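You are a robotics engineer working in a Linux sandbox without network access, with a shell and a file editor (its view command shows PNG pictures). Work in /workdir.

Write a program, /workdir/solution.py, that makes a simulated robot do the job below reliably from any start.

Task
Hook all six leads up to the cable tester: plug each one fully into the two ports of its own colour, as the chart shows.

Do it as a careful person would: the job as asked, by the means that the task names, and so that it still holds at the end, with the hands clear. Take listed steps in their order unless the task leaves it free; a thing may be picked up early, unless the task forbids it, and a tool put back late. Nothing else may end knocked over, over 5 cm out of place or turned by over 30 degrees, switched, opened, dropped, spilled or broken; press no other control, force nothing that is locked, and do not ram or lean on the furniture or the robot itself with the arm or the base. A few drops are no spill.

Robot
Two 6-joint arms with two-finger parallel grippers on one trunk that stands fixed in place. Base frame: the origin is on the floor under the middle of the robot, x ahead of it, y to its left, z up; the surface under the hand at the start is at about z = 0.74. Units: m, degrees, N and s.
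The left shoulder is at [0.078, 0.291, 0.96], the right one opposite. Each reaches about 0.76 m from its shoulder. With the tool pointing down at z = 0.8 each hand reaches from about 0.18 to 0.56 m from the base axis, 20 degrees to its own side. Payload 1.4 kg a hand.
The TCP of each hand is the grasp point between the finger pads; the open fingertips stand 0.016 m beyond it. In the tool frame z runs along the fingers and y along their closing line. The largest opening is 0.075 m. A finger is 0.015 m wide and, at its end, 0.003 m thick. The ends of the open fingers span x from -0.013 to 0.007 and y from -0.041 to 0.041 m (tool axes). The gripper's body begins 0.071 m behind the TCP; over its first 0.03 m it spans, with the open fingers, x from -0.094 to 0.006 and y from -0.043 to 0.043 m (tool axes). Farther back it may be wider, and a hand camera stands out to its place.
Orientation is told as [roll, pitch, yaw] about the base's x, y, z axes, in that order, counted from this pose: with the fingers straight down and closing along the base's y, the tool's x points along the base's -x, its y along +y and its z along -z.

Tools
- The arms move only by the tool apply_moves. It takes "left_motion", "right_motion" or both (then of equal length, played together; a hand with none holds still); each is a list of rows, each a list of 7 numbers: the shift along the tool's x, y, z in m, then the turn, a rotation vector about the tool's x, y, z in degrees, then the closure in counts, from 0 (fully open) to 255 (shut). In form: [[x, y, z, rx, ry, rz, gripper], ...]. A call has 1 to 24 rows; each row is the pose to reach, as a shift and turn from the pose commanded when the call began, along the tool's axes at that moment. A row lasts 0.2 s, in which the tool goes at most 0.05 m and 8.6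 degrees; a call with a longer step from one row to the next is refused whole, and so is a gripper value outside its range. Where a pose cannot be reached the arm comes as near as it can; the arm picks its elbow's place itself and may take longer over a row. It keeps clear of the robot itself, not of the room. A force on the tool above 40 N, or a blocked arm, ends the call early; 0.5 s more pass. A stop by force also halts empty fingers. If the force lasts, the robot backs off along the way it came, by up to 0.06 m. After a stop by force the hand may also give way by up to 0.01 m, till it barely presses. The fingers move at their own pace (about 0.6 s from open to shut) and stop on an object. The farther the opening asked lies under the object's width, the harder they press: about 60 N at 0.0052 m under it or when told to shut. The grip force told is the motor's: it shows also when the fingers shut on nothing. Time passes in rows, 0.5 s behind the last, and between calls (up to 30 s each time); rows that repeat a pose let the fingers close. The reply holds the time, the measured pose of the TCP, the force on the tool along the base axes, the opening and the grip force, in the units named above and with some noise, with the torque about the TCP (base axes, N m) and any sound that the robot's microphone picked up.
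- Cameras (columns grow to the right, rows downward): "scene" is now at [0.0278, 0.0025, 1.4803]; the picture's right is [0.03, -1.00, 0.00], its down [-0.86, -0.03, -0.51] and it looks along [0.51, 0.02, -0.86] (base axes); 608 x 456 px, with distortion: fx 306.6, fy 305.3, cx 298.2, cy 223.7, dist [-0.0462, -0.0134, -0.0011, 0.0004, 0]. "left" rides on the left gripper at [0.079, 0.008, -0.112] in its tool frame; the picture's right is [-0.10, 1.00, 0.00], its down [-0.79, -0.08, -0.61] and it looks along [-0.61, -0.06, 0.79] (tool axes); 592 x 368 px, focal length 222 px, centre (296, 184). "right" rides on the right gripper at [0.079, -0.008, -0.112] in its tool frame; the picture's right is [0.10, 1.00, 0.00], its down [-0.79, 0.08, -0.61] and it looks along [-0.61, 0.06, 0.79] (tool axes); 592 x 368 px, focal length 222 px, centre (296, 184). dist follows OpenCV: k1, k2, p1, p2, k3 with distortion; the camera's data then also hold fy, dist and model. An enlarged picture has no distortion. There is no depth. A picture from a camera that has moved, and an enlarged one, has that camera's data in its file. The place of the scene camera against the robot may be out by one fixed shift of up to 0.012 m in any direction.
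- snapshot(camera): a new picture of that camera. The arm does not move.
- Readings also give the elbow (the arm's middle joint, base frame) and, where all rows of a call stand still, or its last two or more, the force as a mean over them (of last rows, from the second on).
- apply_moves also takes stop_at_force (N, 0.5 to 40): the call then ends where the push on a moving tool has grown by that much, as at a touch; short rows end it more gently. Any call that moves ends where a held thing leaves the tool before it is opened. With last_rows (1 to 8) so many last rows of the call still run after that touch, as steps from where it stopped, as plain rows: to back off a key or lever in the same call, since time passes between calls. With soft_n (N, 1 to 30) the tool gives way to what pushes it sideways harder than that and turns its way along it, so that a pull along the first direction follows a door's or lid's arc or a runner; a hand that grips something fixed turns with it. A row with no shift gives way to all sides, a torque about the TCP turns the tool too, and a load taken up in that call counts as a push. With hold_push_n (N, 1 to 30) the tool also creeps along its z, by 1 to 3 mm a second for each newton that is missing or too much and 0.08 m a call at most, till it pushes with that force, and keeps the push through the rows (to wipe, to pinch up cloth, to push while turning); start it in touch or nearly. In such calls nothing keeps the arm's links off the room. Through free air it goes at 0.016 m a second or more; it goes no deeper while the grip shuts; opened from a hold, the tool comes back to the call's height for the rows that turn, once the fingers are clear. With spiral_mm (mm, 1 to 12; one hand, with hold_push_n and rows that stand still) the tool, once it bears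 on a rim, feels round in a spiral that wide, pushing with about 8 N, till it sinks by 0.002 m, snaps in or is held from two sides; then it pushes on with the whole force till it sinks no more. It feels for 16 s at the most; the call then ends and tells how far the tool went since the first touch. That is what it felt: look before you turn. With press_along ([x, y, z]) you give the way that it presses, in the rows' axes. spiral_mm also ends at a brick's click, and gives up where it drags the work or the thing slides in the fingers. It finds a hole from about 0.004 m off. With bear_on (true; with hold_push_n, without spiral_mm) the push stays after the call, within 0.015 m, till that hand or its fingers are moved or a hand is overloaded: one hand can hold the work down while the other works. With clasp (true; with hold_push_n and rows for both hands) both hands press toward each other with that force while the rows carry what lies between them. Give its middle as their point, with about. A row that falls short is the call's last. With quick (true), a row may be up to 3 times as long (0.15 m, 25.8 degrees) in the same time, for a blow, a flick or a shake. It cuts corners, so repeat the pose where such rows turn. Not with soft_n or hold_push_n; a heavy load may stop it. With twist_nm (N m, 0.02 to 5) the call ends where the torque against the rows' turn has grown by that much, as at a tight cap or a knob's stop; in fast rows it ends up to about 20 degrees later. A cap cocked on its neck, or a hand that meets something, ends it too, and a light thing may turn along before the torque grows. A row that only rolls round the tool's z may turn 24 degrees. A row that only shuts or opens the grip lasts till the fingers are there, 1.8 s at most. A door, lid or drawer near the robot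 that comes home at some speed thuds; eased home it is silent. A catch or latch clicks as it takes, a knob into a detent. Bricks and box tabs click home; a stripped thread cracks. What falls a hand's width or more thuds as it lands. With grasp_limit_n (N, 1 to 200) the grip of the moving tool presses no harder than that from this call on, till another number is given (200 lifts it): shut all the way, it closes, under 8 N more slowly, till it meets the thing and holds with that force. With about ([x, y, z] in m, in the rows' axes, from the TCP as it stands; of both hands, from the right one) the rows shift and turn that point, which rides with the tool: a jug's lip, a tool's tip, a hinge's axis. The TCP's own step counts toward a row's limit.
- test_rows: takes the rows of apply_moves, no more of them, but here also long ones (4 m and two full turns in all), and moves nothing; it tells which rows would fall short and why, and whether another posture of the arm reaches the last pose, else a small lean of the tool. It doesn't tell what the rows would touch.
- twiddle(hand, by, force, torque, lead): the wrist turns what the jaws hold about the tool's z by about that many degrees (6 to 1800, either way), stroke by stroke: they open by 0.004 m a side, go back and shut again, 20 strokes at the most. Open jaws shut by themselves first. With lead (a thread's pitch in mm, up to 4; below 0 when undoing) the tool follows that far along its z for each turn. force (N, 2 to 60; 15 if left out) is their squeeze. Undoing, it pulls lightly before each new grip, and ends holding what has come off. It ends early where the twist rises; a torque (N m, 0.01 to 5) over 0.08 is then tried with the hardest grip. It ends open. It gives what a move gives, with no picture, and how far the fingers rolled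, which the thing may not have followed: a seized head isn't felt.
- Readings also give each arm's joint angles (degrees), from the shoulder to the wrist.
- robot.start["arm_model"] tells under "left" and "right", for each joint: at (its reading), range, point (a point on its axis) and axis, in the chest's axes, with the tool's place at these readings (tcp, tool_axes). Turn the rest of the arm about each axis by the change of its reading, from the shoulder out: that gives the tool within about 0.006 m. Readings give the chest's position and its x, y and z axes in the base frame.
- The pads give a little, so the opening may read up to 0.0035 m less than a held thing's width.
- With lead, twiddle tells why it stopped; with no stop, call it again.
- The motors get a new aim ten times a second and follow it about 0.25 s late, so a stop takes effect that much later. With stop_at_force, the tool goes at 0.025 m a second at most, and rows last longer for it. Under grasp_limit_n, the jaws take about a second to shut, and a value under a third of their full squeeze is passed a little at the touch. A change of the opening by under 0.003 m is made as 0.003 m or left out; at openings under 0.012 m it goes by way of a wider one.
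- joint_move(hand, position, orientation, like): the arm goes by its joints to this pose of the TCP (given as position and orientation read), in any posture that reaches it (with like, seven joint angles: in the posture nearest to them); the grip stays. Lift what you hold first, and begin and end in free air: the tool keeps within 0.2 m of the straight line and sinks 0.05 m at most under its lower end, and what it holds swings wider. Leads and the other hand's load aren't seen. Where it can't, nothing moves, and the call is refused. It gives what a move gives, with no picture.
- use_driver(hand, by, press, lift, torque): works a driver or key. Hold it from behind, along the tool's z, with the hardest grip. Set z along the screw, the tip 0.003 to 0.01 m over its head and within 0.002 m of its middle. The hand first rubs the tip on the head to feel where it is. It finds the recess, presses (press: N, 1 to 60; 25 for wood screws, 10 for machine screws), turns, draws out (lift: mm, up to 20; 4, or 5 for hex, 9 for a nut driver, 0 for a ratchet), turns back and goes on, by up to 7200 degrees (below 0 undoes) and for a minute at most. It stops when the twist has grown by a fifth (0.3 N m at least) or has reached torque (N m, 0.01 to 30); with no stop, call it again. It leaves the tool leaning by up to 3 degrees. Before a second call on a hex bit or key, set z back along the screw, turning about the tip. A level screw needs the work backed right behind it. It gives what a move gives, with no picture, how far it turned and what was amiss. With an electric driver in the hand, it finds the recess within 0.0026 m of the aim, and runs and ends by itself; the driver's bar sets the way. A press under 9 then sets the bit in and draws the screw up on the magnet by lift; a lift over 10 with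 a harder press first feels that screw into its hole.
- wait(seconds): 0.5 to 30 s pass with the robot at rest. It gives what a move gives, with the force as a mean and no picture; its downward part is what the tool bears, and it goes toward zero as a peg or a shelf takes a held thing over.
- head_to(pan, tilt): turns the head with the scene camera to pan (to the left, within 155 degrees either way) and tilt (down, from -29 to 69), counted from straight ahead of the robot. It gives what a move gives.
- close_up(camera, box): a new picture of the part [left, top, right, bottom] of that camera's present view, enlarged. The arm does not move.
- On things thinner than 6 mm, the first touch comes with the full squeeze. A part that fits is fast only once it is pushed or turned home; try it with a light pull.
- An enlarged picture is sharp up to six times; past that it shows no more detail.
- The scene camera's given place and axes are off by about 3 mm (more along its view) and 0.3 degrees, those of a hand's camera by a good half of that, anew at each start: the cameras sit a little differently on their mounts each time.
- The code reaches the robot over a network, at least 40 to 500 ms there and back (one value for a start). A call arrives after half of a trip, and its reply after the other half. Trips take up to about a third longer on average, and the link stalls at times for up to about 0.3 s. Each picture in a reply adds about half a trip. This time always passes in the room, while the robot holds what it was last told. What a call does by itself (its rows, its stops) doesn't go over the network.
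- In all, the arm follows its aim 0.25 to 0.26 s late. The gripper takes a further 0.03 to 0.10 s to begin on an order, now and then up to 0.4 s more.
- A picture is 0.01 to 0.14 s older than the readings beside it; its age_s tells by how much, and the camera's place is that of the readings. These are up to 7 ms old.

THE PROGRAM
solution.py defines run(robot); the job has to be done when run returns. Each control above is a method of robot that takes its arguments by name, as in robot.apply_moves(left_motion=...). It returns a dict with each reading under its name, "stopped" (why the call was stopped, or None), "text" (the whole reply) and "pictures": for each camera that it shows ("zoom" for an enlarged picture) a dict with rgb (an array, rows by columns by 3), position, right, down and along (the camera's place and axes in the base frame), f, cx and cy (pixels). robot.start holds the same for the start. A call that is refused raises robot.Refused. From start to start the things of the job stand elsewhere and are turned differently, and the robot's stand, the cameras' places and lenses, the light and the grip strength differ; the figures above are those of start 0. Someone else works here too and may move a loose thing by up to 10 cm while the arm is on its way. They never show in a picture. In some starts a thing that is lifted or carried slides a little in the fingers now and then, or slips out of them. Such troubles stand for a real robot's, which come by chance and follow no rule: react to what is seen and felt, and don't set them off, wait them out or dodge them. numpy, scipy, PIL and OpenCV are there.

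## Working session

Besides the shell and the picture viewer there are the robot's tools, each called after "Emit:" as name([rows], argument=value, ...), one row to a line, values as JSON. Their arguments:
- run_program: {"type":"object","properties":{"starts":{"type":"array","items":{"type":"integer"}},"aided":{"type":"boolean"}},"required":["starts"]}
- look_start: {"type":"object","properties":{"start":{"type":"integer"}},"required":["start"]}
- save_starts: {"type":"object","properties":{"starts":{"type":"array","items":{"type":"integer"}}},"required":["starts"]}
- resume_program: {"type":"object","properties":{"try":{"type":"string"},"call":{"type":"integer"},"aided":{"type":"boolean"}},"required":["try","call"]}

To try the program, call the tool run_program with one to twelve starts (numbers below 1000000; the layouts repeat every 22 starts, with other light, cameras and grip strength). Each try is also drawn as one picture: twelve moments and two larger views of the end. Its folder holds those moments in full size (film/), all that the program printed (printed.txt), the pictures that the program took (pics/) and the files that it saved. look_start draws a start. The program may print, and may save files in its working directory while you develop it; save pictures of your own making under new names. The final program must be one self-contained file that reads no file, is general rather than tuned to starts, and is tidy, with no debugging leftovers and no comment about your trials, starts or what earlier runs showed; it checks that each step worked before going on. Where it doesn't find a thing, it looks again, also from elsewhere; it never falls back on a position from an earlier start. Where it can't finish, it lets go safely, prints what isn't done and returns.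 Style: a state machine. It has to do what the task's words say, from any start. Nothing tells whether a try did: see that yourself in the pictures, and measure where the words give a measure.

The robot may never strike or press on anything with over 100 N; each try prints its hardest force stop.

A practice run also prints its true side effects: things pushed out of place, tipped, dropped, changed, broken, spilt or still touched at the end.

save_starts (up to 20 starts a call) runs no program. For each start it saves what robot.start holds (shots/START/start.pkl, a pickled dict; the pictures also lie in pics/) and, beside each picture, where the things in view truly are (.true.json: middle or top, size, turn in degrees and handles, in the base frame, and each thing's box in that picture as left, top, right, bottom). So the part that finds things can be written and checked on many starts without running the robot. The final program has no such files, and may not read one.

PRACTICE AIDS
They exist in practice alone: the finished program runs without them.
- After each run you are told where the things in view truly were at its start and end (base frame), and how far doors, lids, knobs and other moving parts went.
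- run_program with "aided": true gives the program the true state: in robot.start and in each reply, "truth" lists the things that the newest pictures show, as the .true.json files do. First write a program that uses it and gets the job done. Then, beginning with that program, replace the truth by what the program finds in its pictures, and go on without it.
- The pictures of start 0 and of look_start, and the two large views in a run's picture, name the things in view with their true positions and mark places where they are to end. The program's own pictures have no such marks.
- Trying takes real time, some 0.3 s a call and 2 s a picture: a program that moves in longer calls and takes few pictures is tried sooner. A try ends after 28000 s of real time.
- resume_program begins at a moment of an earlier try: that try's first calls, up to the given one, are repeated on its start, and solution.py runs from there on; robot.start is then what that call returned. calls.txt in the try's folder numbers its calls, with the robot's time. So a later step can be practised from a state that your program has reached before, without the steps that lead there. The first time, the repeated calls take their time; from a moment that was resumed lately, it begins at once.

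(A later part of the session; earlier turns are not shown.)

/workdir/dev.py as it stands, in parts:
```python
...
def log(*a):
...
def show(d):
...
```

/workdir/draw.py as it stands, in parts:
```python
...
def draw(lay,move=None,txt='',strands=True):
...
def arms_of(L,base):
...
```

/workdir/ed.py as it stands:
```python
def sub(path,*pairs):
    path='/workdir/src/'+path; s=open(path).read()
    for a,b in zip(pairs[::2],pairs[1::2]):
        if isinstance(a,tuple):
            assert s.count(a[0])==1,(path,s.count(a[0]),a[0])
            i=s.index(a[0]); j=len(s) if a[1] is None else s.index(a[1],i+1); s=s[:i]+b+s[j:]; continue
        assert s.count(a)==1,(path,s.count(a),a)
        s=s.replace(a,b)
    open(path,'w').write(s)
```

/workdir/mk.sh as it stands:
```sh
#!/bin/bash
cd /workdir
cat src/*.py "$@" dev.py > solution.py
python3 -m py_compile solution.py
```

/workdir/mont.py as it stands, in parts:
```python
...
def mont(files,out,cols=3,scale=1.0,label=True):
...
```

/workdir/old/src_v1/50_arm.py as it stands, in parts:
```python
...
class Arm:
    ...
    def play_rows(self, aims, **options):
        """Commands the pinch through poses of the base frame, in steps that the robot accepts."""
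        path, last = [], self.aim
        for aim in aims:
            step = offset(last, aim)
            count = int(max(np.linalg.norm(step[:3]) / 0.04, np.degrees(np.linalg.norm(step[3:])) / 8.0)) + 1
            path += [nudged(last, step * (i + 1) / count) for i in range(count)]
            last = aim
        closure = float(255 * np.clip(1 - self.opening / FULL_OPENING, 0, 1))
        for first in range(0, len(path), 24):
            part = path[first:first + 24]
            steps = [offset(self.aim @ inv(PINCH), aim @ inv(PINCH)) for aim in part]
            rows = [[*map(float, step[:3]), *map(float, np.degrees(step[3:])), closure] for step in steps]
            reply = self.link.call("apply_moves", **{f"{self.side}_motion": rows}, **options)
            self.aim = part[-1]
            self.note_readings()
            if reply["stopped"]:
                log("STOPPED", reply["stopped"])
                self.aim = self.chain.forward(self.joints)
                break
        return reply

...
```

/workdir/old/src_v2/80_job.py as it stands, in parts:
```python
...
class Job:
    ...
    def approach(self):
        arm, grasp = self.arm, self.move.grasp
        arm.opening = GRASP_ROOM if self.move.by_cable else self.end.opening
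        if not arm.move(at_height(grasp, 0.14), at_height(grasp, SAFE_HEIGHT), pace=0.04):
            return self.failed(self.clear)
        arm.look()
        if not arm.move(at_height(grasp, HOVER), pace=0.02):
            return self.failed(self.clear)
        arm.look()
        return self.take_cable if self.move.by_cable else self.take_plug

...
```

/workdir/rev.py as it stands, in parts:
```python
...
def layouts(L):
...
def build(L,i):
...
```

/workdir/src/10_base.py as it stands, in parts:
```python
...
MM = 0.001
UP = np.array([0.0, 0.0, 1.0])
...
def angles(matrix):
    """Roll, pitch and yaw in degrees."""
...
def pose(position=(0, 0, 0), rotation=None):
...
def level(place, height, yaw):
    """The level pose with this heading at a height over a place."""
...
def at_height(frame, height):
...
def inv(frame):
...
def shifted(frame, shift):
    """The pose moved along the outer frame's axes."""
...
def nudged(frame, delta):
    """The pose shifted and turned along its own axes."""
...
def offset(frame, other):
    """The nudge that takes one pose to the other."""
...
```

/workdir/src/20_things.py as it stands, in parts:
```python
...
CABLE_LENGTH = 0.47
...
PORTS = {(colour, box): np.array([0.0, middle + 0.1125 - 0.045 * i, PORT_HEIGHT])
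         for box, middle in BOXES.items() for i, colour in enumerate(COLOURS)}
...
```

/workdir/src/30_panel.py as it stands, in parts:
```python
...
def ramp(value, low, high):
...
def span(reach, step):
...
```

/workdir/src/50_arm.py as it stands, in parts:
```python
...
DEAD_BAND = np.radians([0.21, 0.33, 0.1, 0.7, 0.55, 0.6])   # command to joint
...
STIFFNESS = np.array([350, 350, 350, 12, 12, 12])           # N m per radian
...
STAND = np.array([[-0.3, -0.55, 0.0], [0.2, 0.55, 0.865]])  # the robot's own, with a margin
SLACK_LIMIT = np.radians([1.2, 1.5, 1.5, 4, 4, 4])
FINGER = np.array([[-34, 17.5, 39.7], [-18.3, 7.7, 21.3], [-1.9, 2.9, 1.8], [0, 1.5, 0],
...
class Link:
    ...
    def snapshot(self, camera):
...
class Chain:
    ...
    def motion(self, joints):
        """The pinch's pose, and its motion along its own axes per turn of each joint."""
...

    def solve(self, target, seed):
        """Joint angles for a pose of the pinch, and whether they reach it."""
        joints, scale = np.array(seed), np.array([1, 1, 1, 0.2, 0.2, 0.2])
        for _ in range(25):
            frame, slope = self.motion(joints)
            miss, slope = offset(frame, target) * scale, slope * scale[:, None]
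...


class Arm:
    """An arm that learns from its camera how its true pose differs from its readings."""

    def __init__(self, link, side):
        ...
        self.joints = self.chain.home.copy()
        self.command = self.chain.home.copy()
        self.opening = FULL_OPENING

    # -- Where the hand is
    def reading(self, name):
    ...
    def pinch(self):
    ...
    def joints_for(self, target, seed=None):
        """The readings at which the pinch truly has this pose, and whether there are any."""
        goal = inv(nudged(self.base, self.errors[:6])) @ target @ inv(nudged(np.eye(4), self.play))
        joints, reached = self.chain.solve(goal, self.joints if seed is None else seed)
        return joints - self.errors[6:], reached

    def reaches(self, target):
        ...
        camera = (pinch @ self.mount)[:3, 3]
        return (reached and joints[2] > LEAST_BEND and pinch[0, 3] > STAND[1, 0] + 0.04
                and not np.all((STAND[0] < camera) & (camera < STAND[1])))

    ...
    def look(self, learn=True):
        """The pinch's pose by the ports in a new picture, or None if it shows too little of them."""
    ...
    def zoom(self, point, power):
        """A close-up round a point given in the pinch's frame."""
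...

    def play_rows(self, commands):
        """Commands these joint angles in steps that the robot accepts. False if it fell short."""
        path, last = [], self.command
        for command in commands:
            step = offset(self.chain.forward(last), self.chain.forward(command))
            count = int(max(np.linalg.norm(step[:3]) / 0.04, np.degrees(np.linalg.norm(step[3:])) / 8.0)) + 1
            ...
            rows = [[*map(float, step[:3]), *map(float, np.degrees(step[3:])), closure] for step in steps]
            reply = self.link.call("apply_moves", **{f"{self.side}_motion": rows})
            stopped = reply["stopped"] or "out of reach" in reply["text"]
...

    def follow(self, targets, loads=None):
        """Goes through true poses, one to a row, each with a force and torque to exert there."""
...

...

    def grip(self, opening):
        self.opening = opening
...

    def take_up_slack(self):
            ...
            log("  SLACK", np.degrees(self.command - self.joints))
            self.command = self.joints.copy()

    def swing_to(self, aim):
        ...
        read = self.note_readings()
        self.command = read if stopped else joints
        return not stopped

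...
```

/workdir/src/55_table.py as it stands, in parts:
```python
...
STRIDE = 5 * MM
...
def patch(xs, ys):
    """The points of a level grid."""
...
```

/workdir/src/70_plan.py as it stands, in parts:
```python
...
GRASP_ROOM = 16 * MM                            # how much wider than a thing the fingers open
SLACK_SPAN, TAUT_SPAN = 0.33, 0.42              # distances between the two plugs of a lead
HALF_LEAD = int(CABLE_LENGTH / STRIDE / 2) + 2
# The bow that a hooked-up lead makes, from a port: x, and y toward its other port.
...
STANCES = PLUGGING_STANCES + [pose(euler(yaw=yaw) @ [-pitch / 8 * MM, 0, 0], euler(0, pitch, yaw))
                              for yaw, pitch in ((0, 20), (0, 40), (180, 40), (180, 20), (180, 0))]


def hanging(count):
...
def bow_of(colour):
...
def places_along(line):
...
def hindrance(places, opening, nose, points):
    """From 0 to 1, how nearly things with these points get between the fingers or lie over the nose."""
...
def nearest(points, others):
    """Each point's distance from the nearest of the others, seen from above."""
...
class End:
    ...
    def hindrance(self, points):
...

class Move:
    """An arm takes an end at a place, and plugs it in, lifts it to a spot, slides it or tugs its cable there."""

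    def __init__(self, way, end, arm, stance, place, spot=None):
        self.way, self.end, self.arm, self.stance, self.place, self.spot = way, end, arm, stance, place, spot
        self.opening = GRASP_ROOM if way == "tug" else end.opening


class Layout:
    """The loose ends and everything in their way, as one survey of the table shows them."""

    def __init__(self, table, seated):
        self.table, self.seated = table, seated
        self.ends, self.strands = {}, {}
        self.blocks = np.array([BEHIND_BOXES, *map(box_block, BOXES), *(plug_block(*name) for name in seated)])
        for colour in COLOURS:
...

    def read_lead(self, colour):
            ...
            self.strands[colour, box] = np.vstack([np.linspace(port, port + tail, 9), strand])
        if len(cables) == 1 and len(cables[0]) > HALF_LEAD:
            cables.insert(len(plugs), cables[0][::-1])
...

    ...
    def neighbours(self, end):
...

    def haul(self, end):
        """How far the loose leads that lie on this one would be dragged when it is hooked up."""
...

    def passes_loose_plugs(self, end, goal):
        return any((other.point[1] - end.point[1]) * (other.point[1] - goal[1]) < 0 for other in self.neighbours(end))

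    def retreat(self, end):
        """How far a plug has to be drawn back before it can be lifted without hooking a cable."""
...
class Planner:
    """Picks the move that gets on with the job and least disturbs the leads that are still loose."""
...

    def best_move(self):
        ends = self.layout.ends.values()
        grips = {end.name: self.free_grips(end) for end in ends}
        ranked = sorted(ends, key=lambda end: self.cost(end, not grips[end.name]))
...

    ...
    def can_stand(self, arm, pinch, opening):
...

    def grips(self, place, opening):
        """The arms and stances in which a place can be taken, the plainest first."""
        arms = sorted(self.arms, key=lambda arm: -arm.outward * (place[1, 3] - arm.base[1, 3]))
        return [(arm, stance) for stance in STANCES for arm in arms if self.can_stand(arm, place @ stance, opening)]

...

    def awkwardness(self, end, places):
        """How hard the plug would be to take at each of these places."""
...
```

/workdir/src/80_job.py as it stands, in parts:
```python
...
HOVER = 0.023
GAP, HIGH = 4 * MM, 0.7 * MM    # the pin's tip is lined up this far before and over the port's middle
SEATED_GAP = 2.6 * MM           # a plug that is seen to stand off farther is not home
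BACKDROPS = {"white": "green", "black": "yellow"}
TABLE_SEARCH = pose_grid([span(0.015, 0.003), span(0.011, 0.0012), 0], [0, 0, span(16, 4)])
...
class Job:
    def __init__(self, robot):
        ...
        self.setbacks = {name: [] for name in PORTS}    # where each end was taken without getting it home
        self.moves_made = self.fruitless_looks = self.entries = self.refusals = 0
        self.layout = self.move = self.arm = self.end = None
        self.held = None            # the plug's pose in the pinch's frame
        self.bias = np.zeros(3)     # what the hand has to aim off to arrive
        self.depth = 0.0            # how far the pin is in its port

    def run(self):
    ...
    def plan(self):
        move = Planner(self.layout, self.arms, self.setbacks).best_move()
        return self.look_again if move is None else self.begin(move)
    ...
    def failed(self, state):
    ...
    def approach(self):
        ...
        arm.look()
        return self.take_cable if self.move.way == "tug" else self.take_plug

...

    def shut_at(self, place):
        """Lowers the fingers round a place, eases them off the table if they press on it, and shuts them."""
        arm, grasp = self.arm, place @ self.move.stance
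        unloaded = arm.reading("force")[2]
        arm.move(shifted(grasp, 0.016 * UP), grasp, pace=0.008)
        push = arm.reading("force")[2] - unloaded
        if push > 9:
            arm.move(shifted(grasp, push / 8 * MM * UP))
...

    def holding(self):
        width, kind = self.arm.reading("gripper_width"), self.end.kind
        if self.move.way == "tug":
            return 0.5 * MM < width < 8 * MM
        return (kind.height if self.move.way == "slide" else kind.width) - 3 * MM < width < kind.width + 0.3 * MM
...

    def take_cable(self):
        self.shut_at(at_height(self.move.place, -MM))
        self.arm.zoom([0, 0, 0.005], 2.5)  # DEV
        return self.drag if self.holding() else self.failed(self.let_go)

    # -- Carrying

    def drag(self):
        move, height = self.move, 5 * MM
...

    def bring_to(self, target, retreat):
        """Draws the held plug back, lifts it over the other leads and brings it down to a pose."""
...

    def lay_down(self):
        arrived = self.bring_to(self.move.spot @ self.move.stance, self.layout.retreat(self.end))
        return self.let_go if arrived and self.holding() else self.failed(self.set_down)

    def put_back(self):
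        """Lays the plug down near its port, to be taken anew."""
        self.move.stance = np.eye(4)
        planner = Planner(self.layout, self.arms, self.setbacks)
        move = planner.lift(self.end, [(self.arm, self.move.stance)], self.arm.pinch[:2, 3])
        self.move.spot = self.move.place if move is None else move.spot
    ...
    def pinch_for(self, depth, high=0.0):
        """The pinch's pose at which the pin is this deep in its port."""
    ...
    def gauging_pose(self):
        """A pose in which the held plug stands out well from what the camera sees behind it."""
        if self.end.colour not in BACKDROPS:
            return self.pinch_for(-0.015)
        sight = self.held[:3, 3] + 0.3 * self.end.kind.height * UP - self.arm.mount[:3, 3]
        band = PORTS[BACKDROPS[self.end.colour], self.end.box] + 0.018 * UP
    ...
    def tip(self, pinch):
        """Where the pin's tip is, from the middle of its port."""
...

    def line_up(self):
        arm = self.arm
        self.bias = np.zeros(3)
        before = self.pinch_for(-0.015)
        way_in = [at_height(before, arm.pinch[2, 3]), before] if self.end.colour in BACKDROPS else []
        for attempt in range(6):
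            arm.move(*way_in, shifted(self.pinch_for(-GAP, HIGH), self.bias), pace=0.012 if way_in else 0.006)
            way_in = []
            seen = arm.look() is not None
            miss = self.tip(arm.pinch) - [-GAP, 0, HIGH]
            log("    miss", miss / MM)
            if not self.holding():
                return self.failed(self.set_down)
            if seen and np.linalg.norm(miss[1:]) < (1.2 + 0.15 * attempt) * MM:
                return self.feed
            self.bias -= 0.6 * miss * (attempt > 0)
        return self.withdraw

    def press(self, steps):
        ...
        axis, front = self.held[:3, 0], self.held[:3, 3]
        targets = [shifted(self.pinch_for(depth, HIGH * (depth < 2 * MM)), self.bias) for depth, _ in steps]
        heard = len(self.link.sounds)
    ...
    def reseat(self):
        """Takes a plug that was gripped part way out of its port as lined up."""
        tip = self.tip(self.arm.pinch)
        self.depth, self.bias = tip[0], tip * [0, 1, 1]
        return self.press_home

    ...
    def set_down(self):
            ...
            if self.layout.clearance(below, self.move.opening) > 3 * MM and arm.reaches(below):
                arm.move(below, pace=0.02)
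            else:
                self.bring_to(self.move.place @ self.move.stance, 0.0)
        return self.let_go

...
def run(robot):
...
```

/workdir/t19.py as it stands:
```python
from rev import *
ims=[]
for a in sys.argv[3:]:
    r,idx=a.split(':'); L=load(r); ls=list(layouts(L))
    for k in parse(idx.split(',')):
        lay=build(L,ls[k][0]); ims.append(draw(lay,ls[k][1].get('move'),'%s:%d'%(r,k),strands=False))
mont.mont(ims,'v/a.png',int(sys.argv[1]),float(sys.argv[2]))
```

View /workdir/v/a.png

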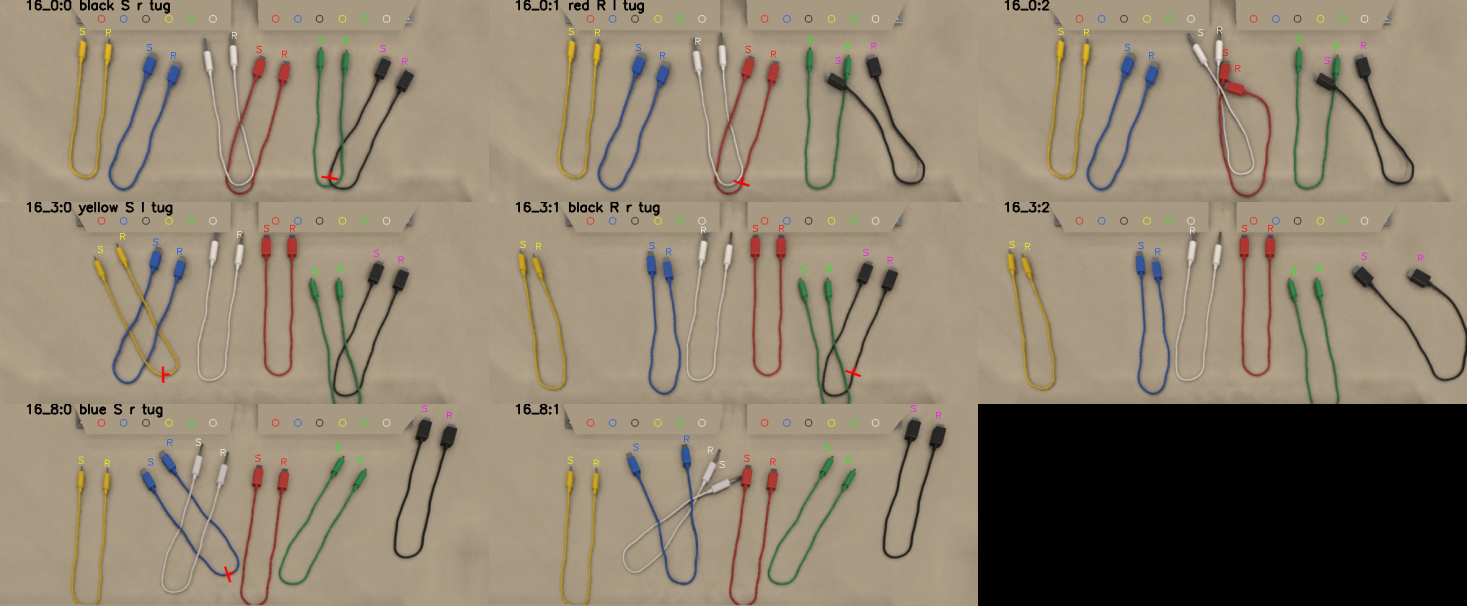

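```bash
cd /workdir && mkdir -p old/src_v3 && cp src/* old/src_v3/ && cat > e1.py <<'E'
from ed import sub
sub('50_arm.py',
'SLACK_LIMIT = ', '''RUN_UP = np.radians([0.9, 1.3, 0.6, 2.1, 1.8, 1.8])         # more than any joint's dead band
END_MARGIN = np.radians(3)
SLACK_LIMIT = ''',
('    def solve(self, target, seed):','class Arm:'), '''    def solve(self, target, seed, errors=0.0, margin=0.0):
        """Joint angles for a pose of the pinch, and whether they reach it. At a joint's end, position goes first."""
        joints, scale = np.array(seed), np.array([1, 1, 1, 0.2, 0.2, 0.2])
        low, high = (self.limits + [margin, -margin]).T

        def best_step(slope, miss, weights):
            weighted = slope.T * weights ** 2
            return np.linalg.solve(weighted @ slope + (weights[-1] / 20) ** 2 * np.eye(6), weighted @ miss)

        for _ in range(25):
            joints = np.clip(joints, low, high)
            frame, slope = self.motion(joints + errors)
            miss = offset(frame, target)
            step = best_step(slope, miss, scale)
            free = np.where(step < 0, joints > low, joints < high)
            if not free.all():
                step = best_step(slope * free, miss, scale ** 2)
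            if np.abs(step).max() < 5e-5:
                break
            joints = joints + step * min(1, 0.3 / np.abs(step).max())
        return np.clip(joints, low, high), np.linalg.norm(miss * scale) < 0.5 * MM


''',
'''        self.command = self.chain.home.copy()
''','''        self.command = self.chain.home.copy()
        self.sag = np.zeros(6)      # how far the joints trail their commands beyond the dead band
''',
'''        joints, reached = self.chain.solve(goal, self.joints if seed is None else seed)
        return joints - self.errors[6:], reached
''','''        return self.chain.solve(goal, self.joints if seed is None else seed, self.errors[6:], END_MARGIN)
''',
'pinch[0, 3] > STAND[1, 0] + 0.04','pinch[0, 3] > STAND[1, 0] + HAND_RADIUS',
'RUN_UP = ','HAND_RADIUS = 0.056\nRUN_UP = ',
'    def play_rows(self, commands):','    def play_rows(self, commands, **options):',
'''        for command in commands:
            step =''','''        for command in np.clip(commands, *(self.chain.limits + np.radians([0.5, -0.5])).T):
            step =''',
'''**{f"{self.side}_motion": rows})''','''**{f"{self.side}_motion": rows}, **options)''',
('    def follow(self','    def grip('),'''    def follow(self, targets, loads=None, **options):
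        """Goes through true poses, one to a row, each with a force and torque to exert there."""
        commands, last = [], self.joints
        lead = np.clip(self.command - self.sag - self.joints, -DEAD_BAND, DEAD_BAND)
        for target, load in zip(targets, np.zeros((len(targets), 6)) if loads is None else loads):
            goal = self.joints_for(target, last)[0]
            lead = np.clip(lead + 6 * (goal - last), -DEAD_BAND, DEAD_BAND)
            commands.append(goal + self.sag + lead + self.chain.motion(goal)[1].T @ load / STIFFNESS)
            last = goal
        return self.play_rows(commands, **options)

    def move(self, *targets, pace=0.03, **options):
        """Moves the pinch in straight lines through true poses and lets it come to rest."""
        path, last = [], self.pinch
        for target in targets:
            step = offset(last, target)
            count = int(max(np.linalg.norm(step[:3]), 0.25 * np.linalg.norm(step[3:])) / pace) + 1
            path += [nudged(last, step * (i + 1) / count) for i in range(count)]
            last = target
        return self.follow(path + path[-1:], **options)

    def lower(self, target):
        """Goes down to a pose, or as far as the table and what lies on it allow."""
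        self.move(shifted(target, 0.016 * UP), shifted(target, 0.011 * UP), pace=0.008)
        for _ in range(2):
            if self.move(target, pace=0.0022, stop_at_force=9) or self.pinch[2, 3] < target[2, 3] + 4 * MM:
                break

    def settle(self, target):
        """Comes up to a pose with every joint's friction taken up toward the ports, and learns the sag there."""
        goal = self.joints_for(target)[0]
        travel = goal - self.joints_for(shifted(target, [-7 * MM, 0, 0]), goal)[0]
        lead = np.sign(travel) * DEAD_BAND
        run_up = np.sign(travel) * np.maximum(RUN_UP, np.abs(travel) + 2 * DEAD_BAND)
        if self.play_rows([goal + self.sag + lead - share * run_up for share in (1, 1, 0.6, 0.3, 0.1, 0, 0)]):
            self.sag = self.command - lead - self.joints

''',
'''        self.command = read if stopped else joints
''','''        self.command, self.sag = read if stopped else joints, np.zeros(6)
''',
'''            self.command = self.joints.copy()
''','''            self.command, self.sag = self.joints.copy(), np.zeros(6)
''')
sub('80_job.py',
'BACKDROPS = {"white": "green", "black": "yellow"}','BACKDROPS = {"red": "blue", "blue": "red", "black": "yellow", "yellow": "green", "green": "yellow", "white": "green"}',
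'''        self.bias = np.zeros(3)     # what the hand has to aim off to arrive
''','',
('    def shut_at(self','    def holding('),'''    def shut_at(self, place):
        arm, grasp = self.arm, place @ self.move.stance
        arm.lower(grasp)
        arm.grip(0)
        log("  shut", show(offset(grasp, arm.pinch)), "width", arm.reading("gripper_width") / MM, self.end.kind.width / MM)

''',
'''        if self.move.way == "tug":
            return 0.5''','''        if self.move.by_cable:
            return 0.5''',
'''self.take_cable if self.move.way == "tug" else''','''self.take_cable if self.move.by_cable else''',
('    def take_cable(self','    # -- Carrying'),'''    def take_cable(self):
        self.shut_at(at_height(self.move.place, -3 * MM))
        self.arm.zoom([0, 0, 0.005], 2.5)  # DEV
        if not self.holding():
            return self.failed(self.let_go)
        return self.peel if self.move.way == "peel" else self.drag

''',
'''    def bring_to(self''','''    def peel(self):
        """Lifts a lead by its bend till it hangs free of the others, and lays it out again, plugs first."""
        arm, move = self.arm, self.move
        start, spot, top = arm.pinch, move.spot @ move.stance, move.length + 0.05
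        toward_plugs = np.r_[self.end.point - start[:2, 3], 0]
        room = min(LANDING - spot[0, 3], move.length - 0.03)
        landing = shifted(spot, [room, 0, 0])
        self.peeled.append(self.end.colour)
        if not arm.move(at_height(start, 0.04), at_height(shifted(start, 0.4 * toward_plugs), top), pace=0.02):
            return self.failed(self.set_down)
        self.link.snapshot("scene")  # DEV
        arm.move(at_height(landing, top), pace=0.02)
        self.link.snapshot("scene")  # DEV
        arm.move(at_height(landing, move.length - 0.01), at_height(spot, max(move.length - room - 0.04, 6 * MM)), pace=0.015)
        return self.let_go

    def bring_to(self''',
('    def lay_down(self','    def put_back('),'''    def lay_down(self):
        spot = self.move.spot @ self.move.stance
        if not (self.bring_to(shifted(spot, HOVER * UP), self.layout.retreat(self.end)) and self.holding()):
            return self.failed(self.set_down)
        self.arm.look()
        self.arm.lower(spot)
        return self.let_go

''',
'''        if self.end.colour not in BACKDROPS:
            return self.pinch_for(-0.015)
''','',
('    def line_up(self','            seen = arm.look() is not None'),'''    def line_up(self):
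        arm, before = self.arm, self.pinch_for(-0.015)
        arm.move(at_height(before, arm.pinch[2, 3]), before, pace=0.015)
        for attempt in range(7):
            arm.settle(self.pinch_for(-GAP, HIGH))
''',
'''            log("    miss", miss / MM)''','''            log("    miss", miss / MM, "sag", np.degrees(arm.sag))''',
'''            self.bias -= 0.6 * miss * (attempt > 0)
''','',
'''(1.2 + 0.15 * attempt)''','''(1.0 + 0.15 * attempt)''',
'''[shifted(self.pinch_for(depth, HIGH * (depth < 2 * MM)), self.bias) for''','''[self.pinch_for(depth, HIGH * (depth < 2 * MM)) for''',
'''        tip = self.tip(self.arm.pinch)
        self.depth, self.bias = tip[0], tip * [0, 1, 1]
''','''        self.depth = self.tip(self.arm.pinch)[0]
        self.held = inv(self.arm.pinch) @ pose(self.end.port + [self.depth - self.end.kind.pin, 0, 0])
''',
'''                arm.move(below, pace=0.02)
            else:
                self.bring_to(self.move.place @ self.move.stance, 0.0)
''','''                arm.move(shifted(below, HOVER * UP), pace=0.02)
            else:
                below = self.move.place @ self.move.stance
                self.bring_to(shifted(below, HOVER * UP), 0.0)
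            arm.lower(below)
''',
'''        self.moves_made = self''','''        self.peeled = []
        self.moves_made = self''',
'''.best_move()''','''.best_move(self.peeled)''')
sub('70_plan.py',
'HALF_LEAD = ','LANDING = -0.045                                # where the pins of a hanging lead are set on the table\nHALF_LEAD = ',
('class Move:','class Layout'),'''class Move:
    """An arm takes an end at a place and plugs it in, or lifts, slides, tugs or peels it to a spot."""

    def __init__(self, way, end, arm, stance, place, spot=None, length=0.0):
        self.way, self.end, self.arm, self.stance, self.place, self.spot = way, end, arm, stance, place, spot
        self.length = length        # how far a peeled lead hangs down
        self.by_cable = way in ("tug", "peel")
        self.opening = GRASP_ROOM if self.by_cable else end.opening


''',
'''        self.ends, self.strands = {}, {}
''','''        self.ends, self.strands, self.cables = {}, {}, {}
''',
'''        if len(cables) == 1 and''','''        self.cables[colour] = [cable[:HALF_LEAD + 4] for cable in cables]
        if len(cables) == 1 and''',
('    def haul(self','    def passes_loose'),'''    def crossings(self, colour, others):
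        """The points at which leads of the other colours lie on this one."""
        return np.vstack([np.zeros((0, 2))] + [self.table.crossings(colour, cable, others)
                                               for cable in self.cables[colour]])

    def haul(self, end):
        """How far the loose leads that lie on this one would be dragged when it is hooked up."""
        crossings = self.crossings(end.colour, {other.colour for other in self.neighbours(end)})
        return nearest(crossings, bow_of(end.colour)).max(initial=0)

    def is_linked(self, end):
        """Whether this lead lies both on and under another that is still loose."""
        return any(len(self.crossings(end.colour, [other])) and len(self.crossings(other, [end.colour]))
                   for other in {other.colour for other in self.neighbours(end)})

''',
'''    def best_move(self):
        ends = self.layout.ends.values()
''','''    def best_move(self, peeled):
        ends = self.layout.ends.values()
        for end in ends:
            if end.kind.is_round and end.mate_name in self.layout.ends and peeled.count(end.colour) < 2:
                move = self.layout.is_linked(end) and self.peel(end)
                if move:
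                    return move
''',
'''    def awkwardness(self''','''    def peel(self, first):
        """Takes a lead as near its bend as it lies free, to lay it out in the freest lane near by."""
        ends = first, self.layout.ends[first.mate_name]
        others = np.vstack([points for name, points in self.layout.strands.items() if name[0] != first.colour])
        lanes = span(0.42, 0.01)
        costs = 3 * np.abs(lanes - np.mean([end.point[1] for end in ends]))
        for xs, weight in ((np.arange(-0.16, -0.02, 0.02), 2), (np.arange(-0.3, -0.16, 0.02), 0.5)):
            room = nearest(patch(xs, lanes), others[:, :2]).reshape(len(xs), -1).min(0)
            costs += weight * (1 - ramp(room, 0, 0.1))
        takes = []
        for end in ends:
            places = places_along(end.cable)
            lengths = CABLE_LENGTH / 2 + np.abs(CABLE_LENGTH / 2 - STRIDE * np.arange(len(places)))
            takes += [(length + 0.15 * blocked, end, place, length - end.kind.tail[0] + end.kind.pin)
                      for length, blocked, place in zip(lengths, hindrance(places, GRASP_ROOM, 0, others), places)
                      if blocked < 0.5 and length < 0.8 * CABLE_LENGTH]
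        for _, end, place, length in sorted(takes, key=lambda take: take[0]):
            for arm, stance in self.grips(place, GRASP_ROOM, UPRIGHT_STANCES):
                for x in np.arange(LANDING + 0.03 - length, -0.2, 0.01):
                    spot = level([x, lanes[np.argmin(costs)]], 0.0, 90 * end.outward)
                    if self.can_stand(arm, spot @ stance, GRASP_ROOM):
                        return Move("peel", end, arm, stance, place, spot, length)
        return None

    def awkwardness(self''',
'''    def grips(self, place, opening):''','''    def grips(self, place, opening, stances=STANCES):''',
'''for stance in STANCES for arm in arms if''','''for stance in stances for arm in arms if''',
'''(180, 20), (180, 0))]
''','''(180, 20), (180, 0))]
UPRIGHT_STANCES = [stance for stance in STANCES if angles(stance)[1] > 30]
''')
E
python3 e1.py && ./mk.sh && cat > t21.py <<'E'
# first planned move on the 11 initial layouts (latest logs with full-depth surveys)
from rev import *
ims=[]
for r in sys.argv[1:]:
    L=load(r); i,t=next(layouts(L)); lay=build(L,i); arms=arms_of(L,t['base'])
    t0=time.time(); P=Planner(lay,arms,{n:[] for n in PORTS}); done=[]
    print(r,[n[0] for n,e in lay.ends.items() if n[1]=='SEND' and lay.is_linked(e)])
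    while True:
        m=P.best_move(done)
        if m.way!='peel': break
        done+=[m.end.colour]*2
        print('   ->',m.end.name,m.arm.side,show(m.stance)[4:],show(m.spot),m.length,'%.1fs'%(time.time()-t0))
        ims.append(draw(lay,(m.end.name,m.arm.side,m.place@m.stance,m.spot,m.way),r,strands=False))
mont.mont(ims,'v/a.png',3,.6)
E
python3 t21.py 15_0 15_1 15_3 15_5 17_7 15_8 17_9 15_10 | grep -v ranks
```

```text
15_0 ['red', 'black', 'green', 'white']
   -> ('green', 'SEND') left [ 40. 180.] [-300. -160.    0.    0.   -0.   90.] 0.305 0.1s
   -> ('white', 'RETURN') left [40.  0.] [-296.   70.    0.    0.    0.  -90.] 0.361 0.1s
15_1 []
15_3 ['blue', 'yellow']
   -> ('yellow', 'SEND') left [ 40. 180.] [-294.  360.    0.    0.   -0.   90.] 0.28900000000000003 0.0s
15_5 ['blue', 'white']
   -> ('white', 'SEND') left [ 40. 180.] [-291.   30.    0.    0.   -0.   90.] 0.316 0.1s
17_7 ['red', 'black', 'green', 'white']
   -> ('green', 'SEND') right [40.  0.] [-300. -190.    0.    0.   -0.   90.] 0.28500000000000003 0.1s
   -> ('white', 'RETURN') left [40.  0.] [-301.   60.    0.    0.    0.  -90.] 0.39599999999999996 0.2s
15_8 ['blue', 'white']
   -> ('white', 'SEND') left [40.  0.] [-286.  420.    0.    0.   -0.   90.] 0.351 0.3s
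17_9 ['blue', 'yellow']
   -> ('yellow', 'RETURN') left [40.  0.] [-299.  420.    0.    0.    0.  -90.] 0.314 0.1s
15_10 ['red', 'black']
```

View /workdir/v/a.png

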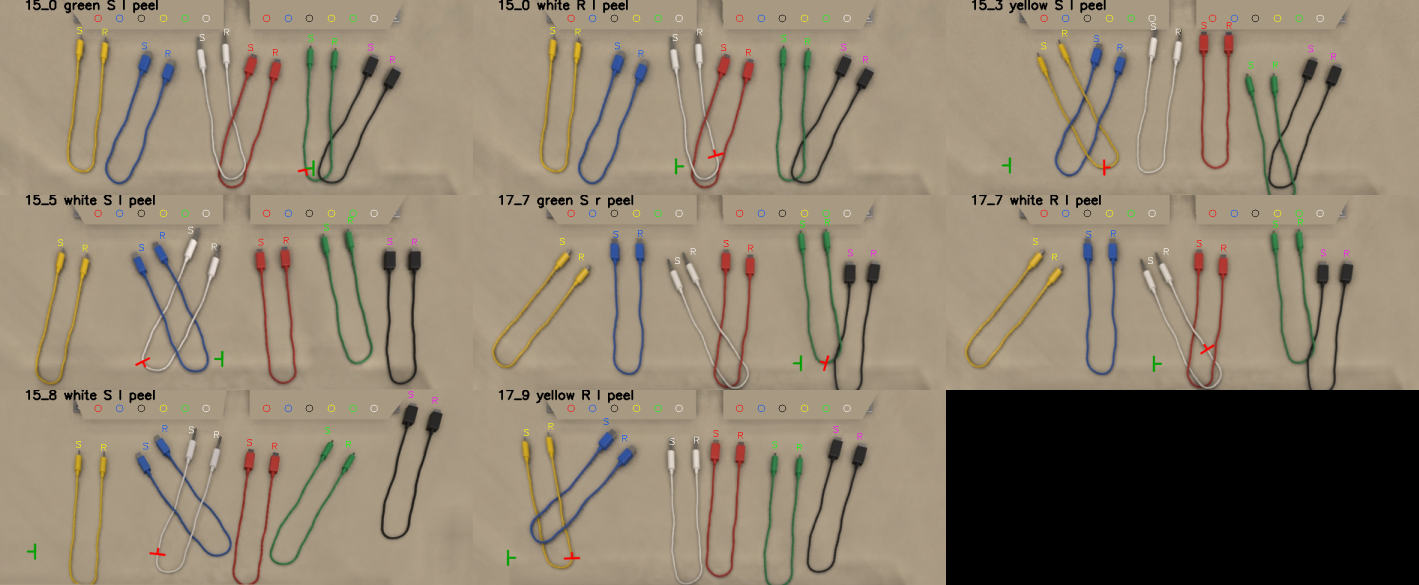

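```bash
cd /workdir && python3 - <<'E'
from ed import sub
sub('70_plan.py','costs = 3 * np.abs(lanes','costs = 7 * np.abs(lanes','span(0.42, 0.01)','span(0.38, 0.01)')
E
cat > x18.py <<'E'
def experiment(robot):
    class J(Job):
        def begin(self,move):
            return Job.begin(self,move) if move.way=='peel' and self.moves_made<5 else None
    J(robot).run()
E
./mk.sh x18.py
```

```text
(no output)
```

Emit:
run_program(starts=[22,25,27,28,29,30,31])

```text
start 22: the program ran to its end; ended at 127 s after 70 calls; force stops 0; side effects: none; picture: runs/018_start22/film.png
truly, at the start (base frame, m): white lead middle [0.341, 0.077, 0.743]; white plug middle [0.49, 0.124, 0.747], turned -81.0 degrees; white plug middle [0.501, 0.073, 0.747], turned -87.0 degrees; yellow lead middle [0.359, 0.368, 0.742]; yellow plug middle [0.507, 0.378, 0.746], turned -97.0 degrees; yellow plug middle [0.501, 0.326, 0.746], turned -97.0 degrees; green lead middle [0.34, -0.122, 0.743]; green plug middle [0.485, -0.103, 0.746], turned -92.0 degrees; green plug middle [0.481, -0.154, 0.746], turned -96.0 degrees; blue lead middle [0.328, 0.268, 0.742]; blue plug middle [0.473, 0.241, 0.747], turned -111.0 degrees; blue plug middle [0.455, 0.192, 0.747], turned -111.0 degrees; red lead middle [0.324, 0.037, 0.743]; red plug middle [0.467, 0.021, 0.746], turned -109.0 degrees; red plug middle [0.457, -0.03, 0.746], turned -104.0 degrees; black lead middle [0.324, -0.185, 0.743]
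truly, at the end (base frame, m): white lead middle [0.341, 0.077, 0.743]; white plug middle [0.49, 0.124, 0.747], turned -81.0 degrees; white plug middle [0.501, 0.073, 0.747], turned -87.0 degrees; yellow lead middle [0.359, 0.368, 0.742]; yellow plug middle [0.507, 0.378, 0.746], turned -97.0 degrees; yellow plug middle [0.501, 0.326, 0.746], turned -97.0 degrees; green lead middle [0.34, -0.122, 0.743]; green plug middle [0.485, -0.103, 0.746], turned -92.0 degrees; green plug middle [0.481, -0.154, 0.746], turned -96.0 degrees; blue lead middle [0.328, 0.268, 0.742]; blue plug middle [0.473, 0.241, 0.747], turned -111.0 degrees; blue plug middle [0.455, 0.192, 0.747], turned -111.0 degrees; red lead middle [0.324, 0.037, 0.743]; red plug middle [0.467, 0.021, 0.746], turned -109.0 degrees; red plug middle [0.457, -0.03, 0.746], turned -104.0 degrees; black lead middle [0.324, -0.185, 0.743]
real 98 cpu 12

start 25: the program ran to its end; ended at 75 s after 46 calls; force stops 0; side effects: none; picture: runs/018_start25/film.png
truly, at the start (base frame, m): white lead middle [0.356, 0.058, 0.742]; white plug middle [0.514, 0.061, 0.747], turned -98.0 degrees; white plug middle [0.507, 0.009, 0.747], turned -98.0 degrees; yellow lead middle [0.354, 0.206, 0.744]; yellow plug middle [0.471, 0.293, 0.746], turned -68.0 degrees; yellow plug middle [0.498, 0.248, 0.746], turned -66.0 degrees; green lead middle [0.287, -0.192, 0.744]; green plug middle [0.428, -0.14, 0.746], turned -76.0 degrees; green plug middle [0.428, -0.192, 0.746], turned -85.0 degrees; blue lead middle [0.344, 0.206, 0.744]; blue plug middle [0.488, 0.179, 0.747], turned -107.0 degrees; blue plug middle [0.47, 0.13, 0.747], turned -108.0 degrees; red lead middle [0.369, -0.069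, 0.742]; red plug middle [0.513, -0.044, 0.746], turned -90.0 degrees; red plug middle [0.513, -0.096, 0.746], turned -90.0 degrees; black lead middle [0.319, -0.236, 0.742]
truly, at the end (base frame, m): white lead middle [0.356, 0.058, 0.742]; white plug middle [0.514, 0.061, 0.747], turned -98.0 degrees; white plug middle [0.507, 0.009, 0.747], turned -98.0 degrees; yellow lead middle [0.365, 0.316, 0.742]; yellow plug middle [0.522, 0.355, 0.746], turned -87.0 degrees; yellow plug middle [0.497, 0.275, 0.746], turned -83.0 degrees; green lead middle [0.287, -0.192, 0.744]; green plug middle [0.428, -0.14, 0.746], turned -76.0 degrees; green plug middle [0.428, -0.192, 0.746], turned -85.0 degrees; blue lead middle [0.327, 0.172, 0.742]; blue plug middle [0.474, 0.168, 0.747], turned -96.0 degrees; blue plug middle [0.466, 0.14, 0.747], turned -93.0 degrees; red lead middle [0.369, -0.069, 0.742]; red plug middle [0.513, -0.044, 0.746], turned -90.0 degrees; red plug middle [0.513, -0.096, 0.746], turned -90.0 degrees; black lead middle [0.319, -0.236, 0.742]
real 88 cpu 5

start 27: the program ran to its end; ended at 127 s after 70 calls; force stops 0; side effects: none; picture: runs/018_start27/film.png
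truly, at the start (base frame, m): white lead middle [0.34, 0.132, 0.743]; white plug middle [0.501, 0.092, 0.747], turned -112.0 degrees; white plug middle [0.464, 0.046, 0.747], turned -107.0 degrees; yellow lead middle [0.322, 0.376, 0.742]; yellow plug middle [0.47, 0.368, 0.746], turned -103.0 degrees; yellow plug middle [0.458, 0.317, 0.746], turned -103.0 degrees; green lead middle [0.364, -0.238, 0.742]; green plug middle [0.5, -0.185, 0.746], turned -79.0 degrees; green plug middle [0.51, -0.236, 0.746], turned -79.0 degrees; blue lead middle [0.339, 0.118, 0.744]; blue plug middle [0.459, 0.201, 0.747], turned -66.0 degrees; blue plug middle [0.482, 0.158, 0.748], turned -60.0 degrees; red lead middle [0.326, -0.089, 0.742]; red plug middle [0.467, -0.05, 0.746], turned -85.0 degrees; red plug middle [0.472, -0.102, 0.746], turned -85.0 degrees; black lead middle [0.323, -0.345, 0.742]
truly, at the end (base frame, m): white lead middle [0.34, 0.132, 0.743]; white plug middle [0.501, 0.092, 0.747], turned -112.0 degrees; white plug middle [0.464, 0.046, 0.747], turned -107.0 degrees; yellow lead middle [0.322, 0.376, 0.742]; yellow plug middle [0.47, 0.368, 0.746], turned -103.0 degrees; yellow plug middle [0.458, 0.317, 0.746], turned -103.0 degrees; green lead middle [0.364, -0.238, 0.742]; green plug middle [0.5, -0.185, 0.746], turned -79.0 degrees; green plug middle [0.51, -0.236, 0.746], turned -79.0 degrees; blue lead middle [0.339, 0.118, 0.744]; blue plug middle [0.459, 0.201, 0.747], turned -66.0 degrees; blue plug middle [0.482, 0.158, 0.748], turned -60.0 degrees; red lead middle [0.326, -0.089, 0.742]; red plug middle [0.467, -0.05, 0.746], turned -85.0 degrees; red plug middle [0.472, -0.102, 0.746], turned -85.0 degrees; black lead middle [0.323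, -0.345, 0.742]
real 101 cpu 16

start 28: the program ran to its end; ended at 85 s after 50 calls; force stops 0; side effects: none; picture: runs/018_start28/film.png
truly, at the start (base frame, m): white lead middle [0.325, 0.012, 0.744]; white plug middle [0.473, 0.076, 0.747], turned -74.0 degrees; white plug middle [0.479, 0.028, 0.747], turned -79.0 degrees; yellow lead middle [0.285, 0.336, 0.742]; yellow plug middle [0.438, 0.33, 0.746], turned -99.0 degrees; yellow plug middle [0.417, 0.288, 0.746], turned -101.0 degrees; green lead middle [0.355, -0.144, 0.742]; green plug middle [0.497, -0.173, 0.746], turned -112.0 degrees; green plug middle [0.478, -0.221, 0.746], turned -112.0 degrees; blue lead middle [0.347, 0.253, 0.743]; blue plug middle [0.488, 0.244, 0.747], turned -99.0 degrees; blue plug middle [0.487, 0.192, 0.747], turned -109.0 degrees; red lead middle [0.307, -0.023, 0.744]; red plug middle [0.45, -0.031, 0.746], turned -97.0 degrees; red plug middle [0.446, -0.076, 0.746], turned -104.0 degrees; black lead middle [0.318, -0.366, 0.742]
truly, at the end (base frame, m): white lead middle [0.279, 0.079, 0.753]; white plug middle [0.373, 0.161, 0.747], turned -61.0 degrees; white plug middle [0.465, 0.087, 0.747], turned -93.0 degrees; yellow lead middle [0.285, 0.336, 0.742]; yellow plug middle [0.438, 0.33, 0.746], turned -99.0 degrees; yellow plug middle [0.417, 0.288, 0.746], turned -101.0 degrees; green lead middle [0.355, -0.144, 0.742]; green plug middle [0.497, -0.173, 0.746], turned -112.0 degrees; green plug middle [0.478, -0.221, 0.746], turned -112.0 degrees; blue lead middle [0.347, 0.253, 0.743]; blue plug middle [0.488, 0.244, 0.747], turned -99.0 degrees; blue plug middle [0.487, 0.192, 0.747], turned -109.0 degrees; red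 lead middle [0.287, 0.08, 0.751]; red plug middle [0.417, 0.01, 0.749], turned -144.0 degrees; red plug middle [0.386, -0.022, 0.749], turned -160.0 degrees; black lead middle [0.318, -0.366, 0.742]
real 122 cpu 5

start 29: the program ran to its end; ended at 124 s after 70 calls; force stops 0; side effects: none; picture: runs/018_start29/film.png
truly, at the start (base frame, m): white lead middle [0.303, 0.037, 0.744]; white plug middle [0.436, 0.122, 0.747], turned -68.0 degrees; white plug middle [0.451, 0.089, 0.747], turned -64.0 degrees; yellow lead middle [0.343, 0.427, 0.742]; yellow plug middle [0.472, 0.355, 0.746], turned -129.0 degrees; yellow plug middle [0.439, 0.315, 0.746], turned -129.0 degrees; green lead middle [0.366, -0.184, 0.744]; green plug middle [0.506, -0.142, 0.746], turned -84.0 degrees; green plug middle [0.51, -0.194, 0.746], turned -84.0 degrees; blue lead middle [0.342, 0.221, 0.742]; blue plug middle [0.487, 0.247, 0.747], turned -90.0 degrees; blue plug middle [0.487, 0.195, 0.747], turned -90.0 degrees; red lead middle [0.317, 0.003, 0.744]; red plug middle [0.466, 0.016, 0.746], turned -92.0 degrees; red plug middle [0.456, -0.034, 0.746], turned -91.0 degrees; black lead middle [0.297, -0.249, 0.744]
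truly, at the end (base frame, m): white lead middle [0.3, 0.127, 0.745]; white plug middle [0.504, 0.148, 0.747], turned -82.0 degrees; white plug middle [0.38, 0.057, 0.747], turned -94.0 degrees; yellow lead middle [0.343, 0.427, 0.742]; yellow plug middle [0.472, 0.355, 0.746], turned -129.0 degrees; yellow plug middle [0.439, 0.315, 0.746], turned -129.0 degrees; green lead middle [0.359, -0.125, 0.743]; green plug middle [0.483, -0.082, 0.747], turned -87.0 degrees; green plug middle [0.515, -0.156, 0.747], turned -105.0 degrees; blue lead middle [0.342, 0.221, 0.742]; blue plug middle [0.487, 0.247, 0.747], turned -90.0 degrees; blue plug middle [0.487, 0.195, 0.747], turned -90.0 degrees; red lead middle [0.463, 0.007, 0.754]; red plug middle [0.365, -0.006, 0.749], turned 49.0 degrees; red plug middle [0.311, -0.005, 0.75], turned 110.0 degrees; black lead middle [0.299, -0.234, 0.742]
real 163 cpu 7

start 30: the program ran to its end; ended at 81 s after 48 calls; force stops 0; side effects: none; picture: runs/018_start30/film.png
truly, at the start (base frame, m): white lead middle [0.331, 0.014, 0.744]; white plug middle [0.489, -0.007, 0.747], turned -104.0 degrees; white plug middle [0.471, -0.057, 0.747], turned -105.0 degrees; yellow lead middle [0.307, 0.215, 0.742]; yellow plug middle [0.454, 0.23, 0.746], turned -95.0 degrees; yellow plug middle [0.45, 0.178, 0.746], turned -95.0 degrees; green lead middle [0.342, -0.239, 0.742]; green plug middle [0.479, -0.288, 0.746], turned -120.0 degrees; green plug middle [0.453, -0.333, 0.746], turned -120.0 degrees; blue lead middle [0.352, -0.011, 0.743]; blue plug middle [0.45, 0.093, 0.747], turned -60.0 degrees; blue plug middle [0.487, 0.054, 0.747], turned -55.0 degrees; red lead middle [0.31, -0.132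, 0.742]; red plug middle [0.457, -0.127, 0.746], turned -98.0 degrees; red plug middle [0.449, -0.178, 0.746], turned -98.0 degrees; black lead middle [0.404, -0.451, 0.742]
truly, at the end (base frame, m): white lead middle [0.329, -0.066, 0.745]; white plug middle [0.457, -0.012, 0.747], turned -74.0 degrees; white plug middle [0.505, -0.084, 0.747], turned -98.0 degrees; yellow lead middle [0.307, 0.215, 0.742]; yellow plug middle [0.454, 0.23, 0.746], turned -95.0 degrees; yellow plug middle [0.45, 0.178, 0.746], turned -95.0 degrees; green lead middle [0.342, -0.239, 0.742]; green plug middle [0.479, -0.288, 0.746], turned -120.0 degrees; green plug middle [0.453, -0.333, 0.746], turned -120.0 degrees; blue lead middle [0.342, -0.002, 0.742]; blue plug middle [0.455, 0.066, 0.747], turned -76.0 degrees; blue plug middle [0.486, 0.056, 0.747], turned -64.0 degrees; red lead middle [0.31, -0.132, 0.742]; red plug middle [0.457, -0.127, 0.746], turned -98.0 degrees; red plug middle [0.449, -0.178, 0.746], turned -98.0 degrees; black lead middle [0.404, -0.451, 0.742]
real 103 cpu 5

start 31: the program ran to its end; ended at 57 s after 46 calls; force stops 0; side effects: none; picture: runs/018_start31/film.png
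truly, at the start (base frame, m): white lead middle [0.312, 0.049, 0.742]; white plug middle [0.467, 0.08, 0.747], turned -88.0 degrees; white plug middle [0.469, 0.028, 0.747], turned -88.0 degrees; yellow lead middle [0.343, 0.334, 0.743]; yellow plug middle [0.482, 0.383, 0.746], turned -85.0 degrees; yellow plug middle [0.491, 0.333, 0.746], turned -81.0 degrees; green lead middle [0.305, -0.149, 0.742]; green plug middle [0.45, -0.135, 0.746], turned -95.0 degrees; green plug middle [0.445, -0.187, 0.746], turned -95.0 degrees; blue lead middle [0.374, 0.29, 0.744]; blue plug middle [0.499, 0.214, 0.747], turned -130.0 degrees; blue plug middle [0.466, 0.174, 0.747], turned -132.0 degrees; red lead middle [0.33, -0.027, 0.742]; red plug middle [0.476, -0.012, 0.746], turned -94.0 degrees; red plug middle [0.472, -0.064, 0.746], turned -94.0 degrees; black lead middle [0.334, -0.251, 0.742]
truly, at the end (base frame, m): white lead middle [0.312, 0.049, 0.742]; white plug middle [0.467, 0.08, 0.747], turned -88.0 degrees; white plug middle [0.469, 0.028, 0.747], turned -88.0 degrees; yellow lead middle [0.311, 0.37, 0.744]; yellow plug middle [0.474, 0.36, 0.746], turned -94.0 degrees; yellow plug middle [0.43, 0.322, 0.747], turned -99.0 degrees; green lead middle [0.305, -0.149, 0.742]; green plug middle [0.45, -0.135, 0.746], turned -95.0 degrees; green plug middle [0.445, -0.187, 0.746], turned -95.0 degrees; blue lead middle [0.397, 0.309, 0.742]; blue plug middle [0.504, 0.212, 0.747], turned -135.0 degrees; blue plug middle [0.472, 0.183, 0.747], turned -151.0 degrees; red lead middle [0.33, -0.027, 0.742]; red plug middle [0.476, -0.012, 0.746], turned -94.0 degrees; red plug middle [0.472, -0.064, 0.746], turned -94.0 degrees; black lead middle [0.334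, -0.251, 0.742]
real 83 cpu 5
```

```bash
cd /workdir && for s in 22 25 27 28 29 30 31; do echo "# $s"; grep -E "=====|>>|shut|FAIL" runs/018_start$s/log.txt | head -9 | cut -c1-4,12-170 | sed 's/  */ /g; s/hand out of reach, approached as far as the arm can//'; done; python3 t19.py 3 .6 18_25:1 18_28:0,1 18_29:1,2 18_30:1 18_31:1
```

```text
# 22
 25 ===== 0 green SEND left PEEL [-307. -144.9 13. ] [ 40. 180.] [-300. -170. 90.]
 29 >> ["left : row 2 (row 2: the arm would meet the robot's body; short by 0.018 m and 0.0 degrees)"]
 29 FAILED in approach
 34 ===== 1 green SEND left PEEL [-308. -145.6 13. ] [ 40. 180.] [-300. -170. 90.]
 38 >> ["left : row 2 (row 2: the arm would meet the robot's body; short by 0.016 m and 0.0 degrees)"]
 38 FAILED in approach
 43 ===== 2 green SEND left PEEL [-308. -145.6 13. ] [ 40. 180.] [-300. -170. 90.]
 47 >> ["left : row 1 (row 1: the arm would meet the robot's body; short by 0.004 m and 0.0 degrees)"]
 47 FAILED in approach
# 25
 25 ===== 0 yellow RETURN left PEEL [-287.9 138.8 -35.5] [40. 0.] [-289. 320. -90.]
 32 shut [ 0. 1.3 0.5 0.3 -0.2 0.1] width 2.50 12.00
# 27
 25 ===== 0 white RETURN right PEEL [-296.3 137.9 -31.5] [ 40. 180.] [-291. 30. -90.]
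 29 >> ["right : row 2 (row 2: the arm would meet the robot's body; short by 0.01 m and 0.0 degrees)"]
 29 FAILED in approach
 34 ===== 1 white RETURN right PEEL [-296.3 137.9 -31.5] [ 40. 180.] [-291. 30. -90.]
 38 >> ["right : row 2 (row 2: the arm would meet the robot's body; short by 0.01 m and 0.0 degrees)"]
 38 FAILED in approach
 43 ===== 2 white RETURN right PEEL [-296.3 137.9 -31.5] [ 40. 180.] [-291. 30. -90.]
 47 >> ["right : row 2 (row 2: the arm would meet the robot's body; short by 0.011 m and 0.0 degrees)"]
 47 FAILED in approach
# 28
 25 ===== 0 white SEND right PEEL [-269.6 28. 11.5] [40. 0.] [-301. 80. 90.]
 32 shut [-1. 0. 1.2 -0.1 0.1 -0. ] width 2.20 14.00
# 29
 25 ===== 0 green SEND right PEEL [-288.4 -222.9 31.5] [40. 0.] [-285. -190. 90.]
 31 >> ["stopped in row 6 (right hand): the force on the tool changed by as much as was asked; the commanded pose now lies on the row's line, as far along as t
 32 shut [-0.7 0.5 1. 0.1 -0. -0. ] width 2.00 13.00
 46 ===== 1 white RETURN left PEEL [-266.6 -47.9 32.5] [40. 0.] [-286. 60. -90.]
 52 >> ["stopped in row 6 (left hand): the force on the tool changed by as much as was asked; the commanded pose now lies on the row's line, as far along as th
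 53 shut [ 0. -1.6 3.9 -0.2 0.1 0.3] width 2.40 14.00
# 30
 25 ===== 0 white SEND right PEEL [-290.6 164.2 -9. ] [40. 0.] [-296. 30. 90.]
 31 >> ["stopped in row 6 (right hand): the force on the tool changed by as much as was asked; the commanded pose now lies on the row's line, as far along as t
 32 shut [-2.7 -0.3 3. -0.3 0. 0.2] width 1.90 14.00
# 31
 25 ===== 0 yellow RETURN left PEEL [-293.3 287.7 10. ] [40. 0.] [-294. 380. -90.]
 32 shut [ 0.5 -0.4 0.5 -0. 0.1 -0.1] width 1.80 12.00
```

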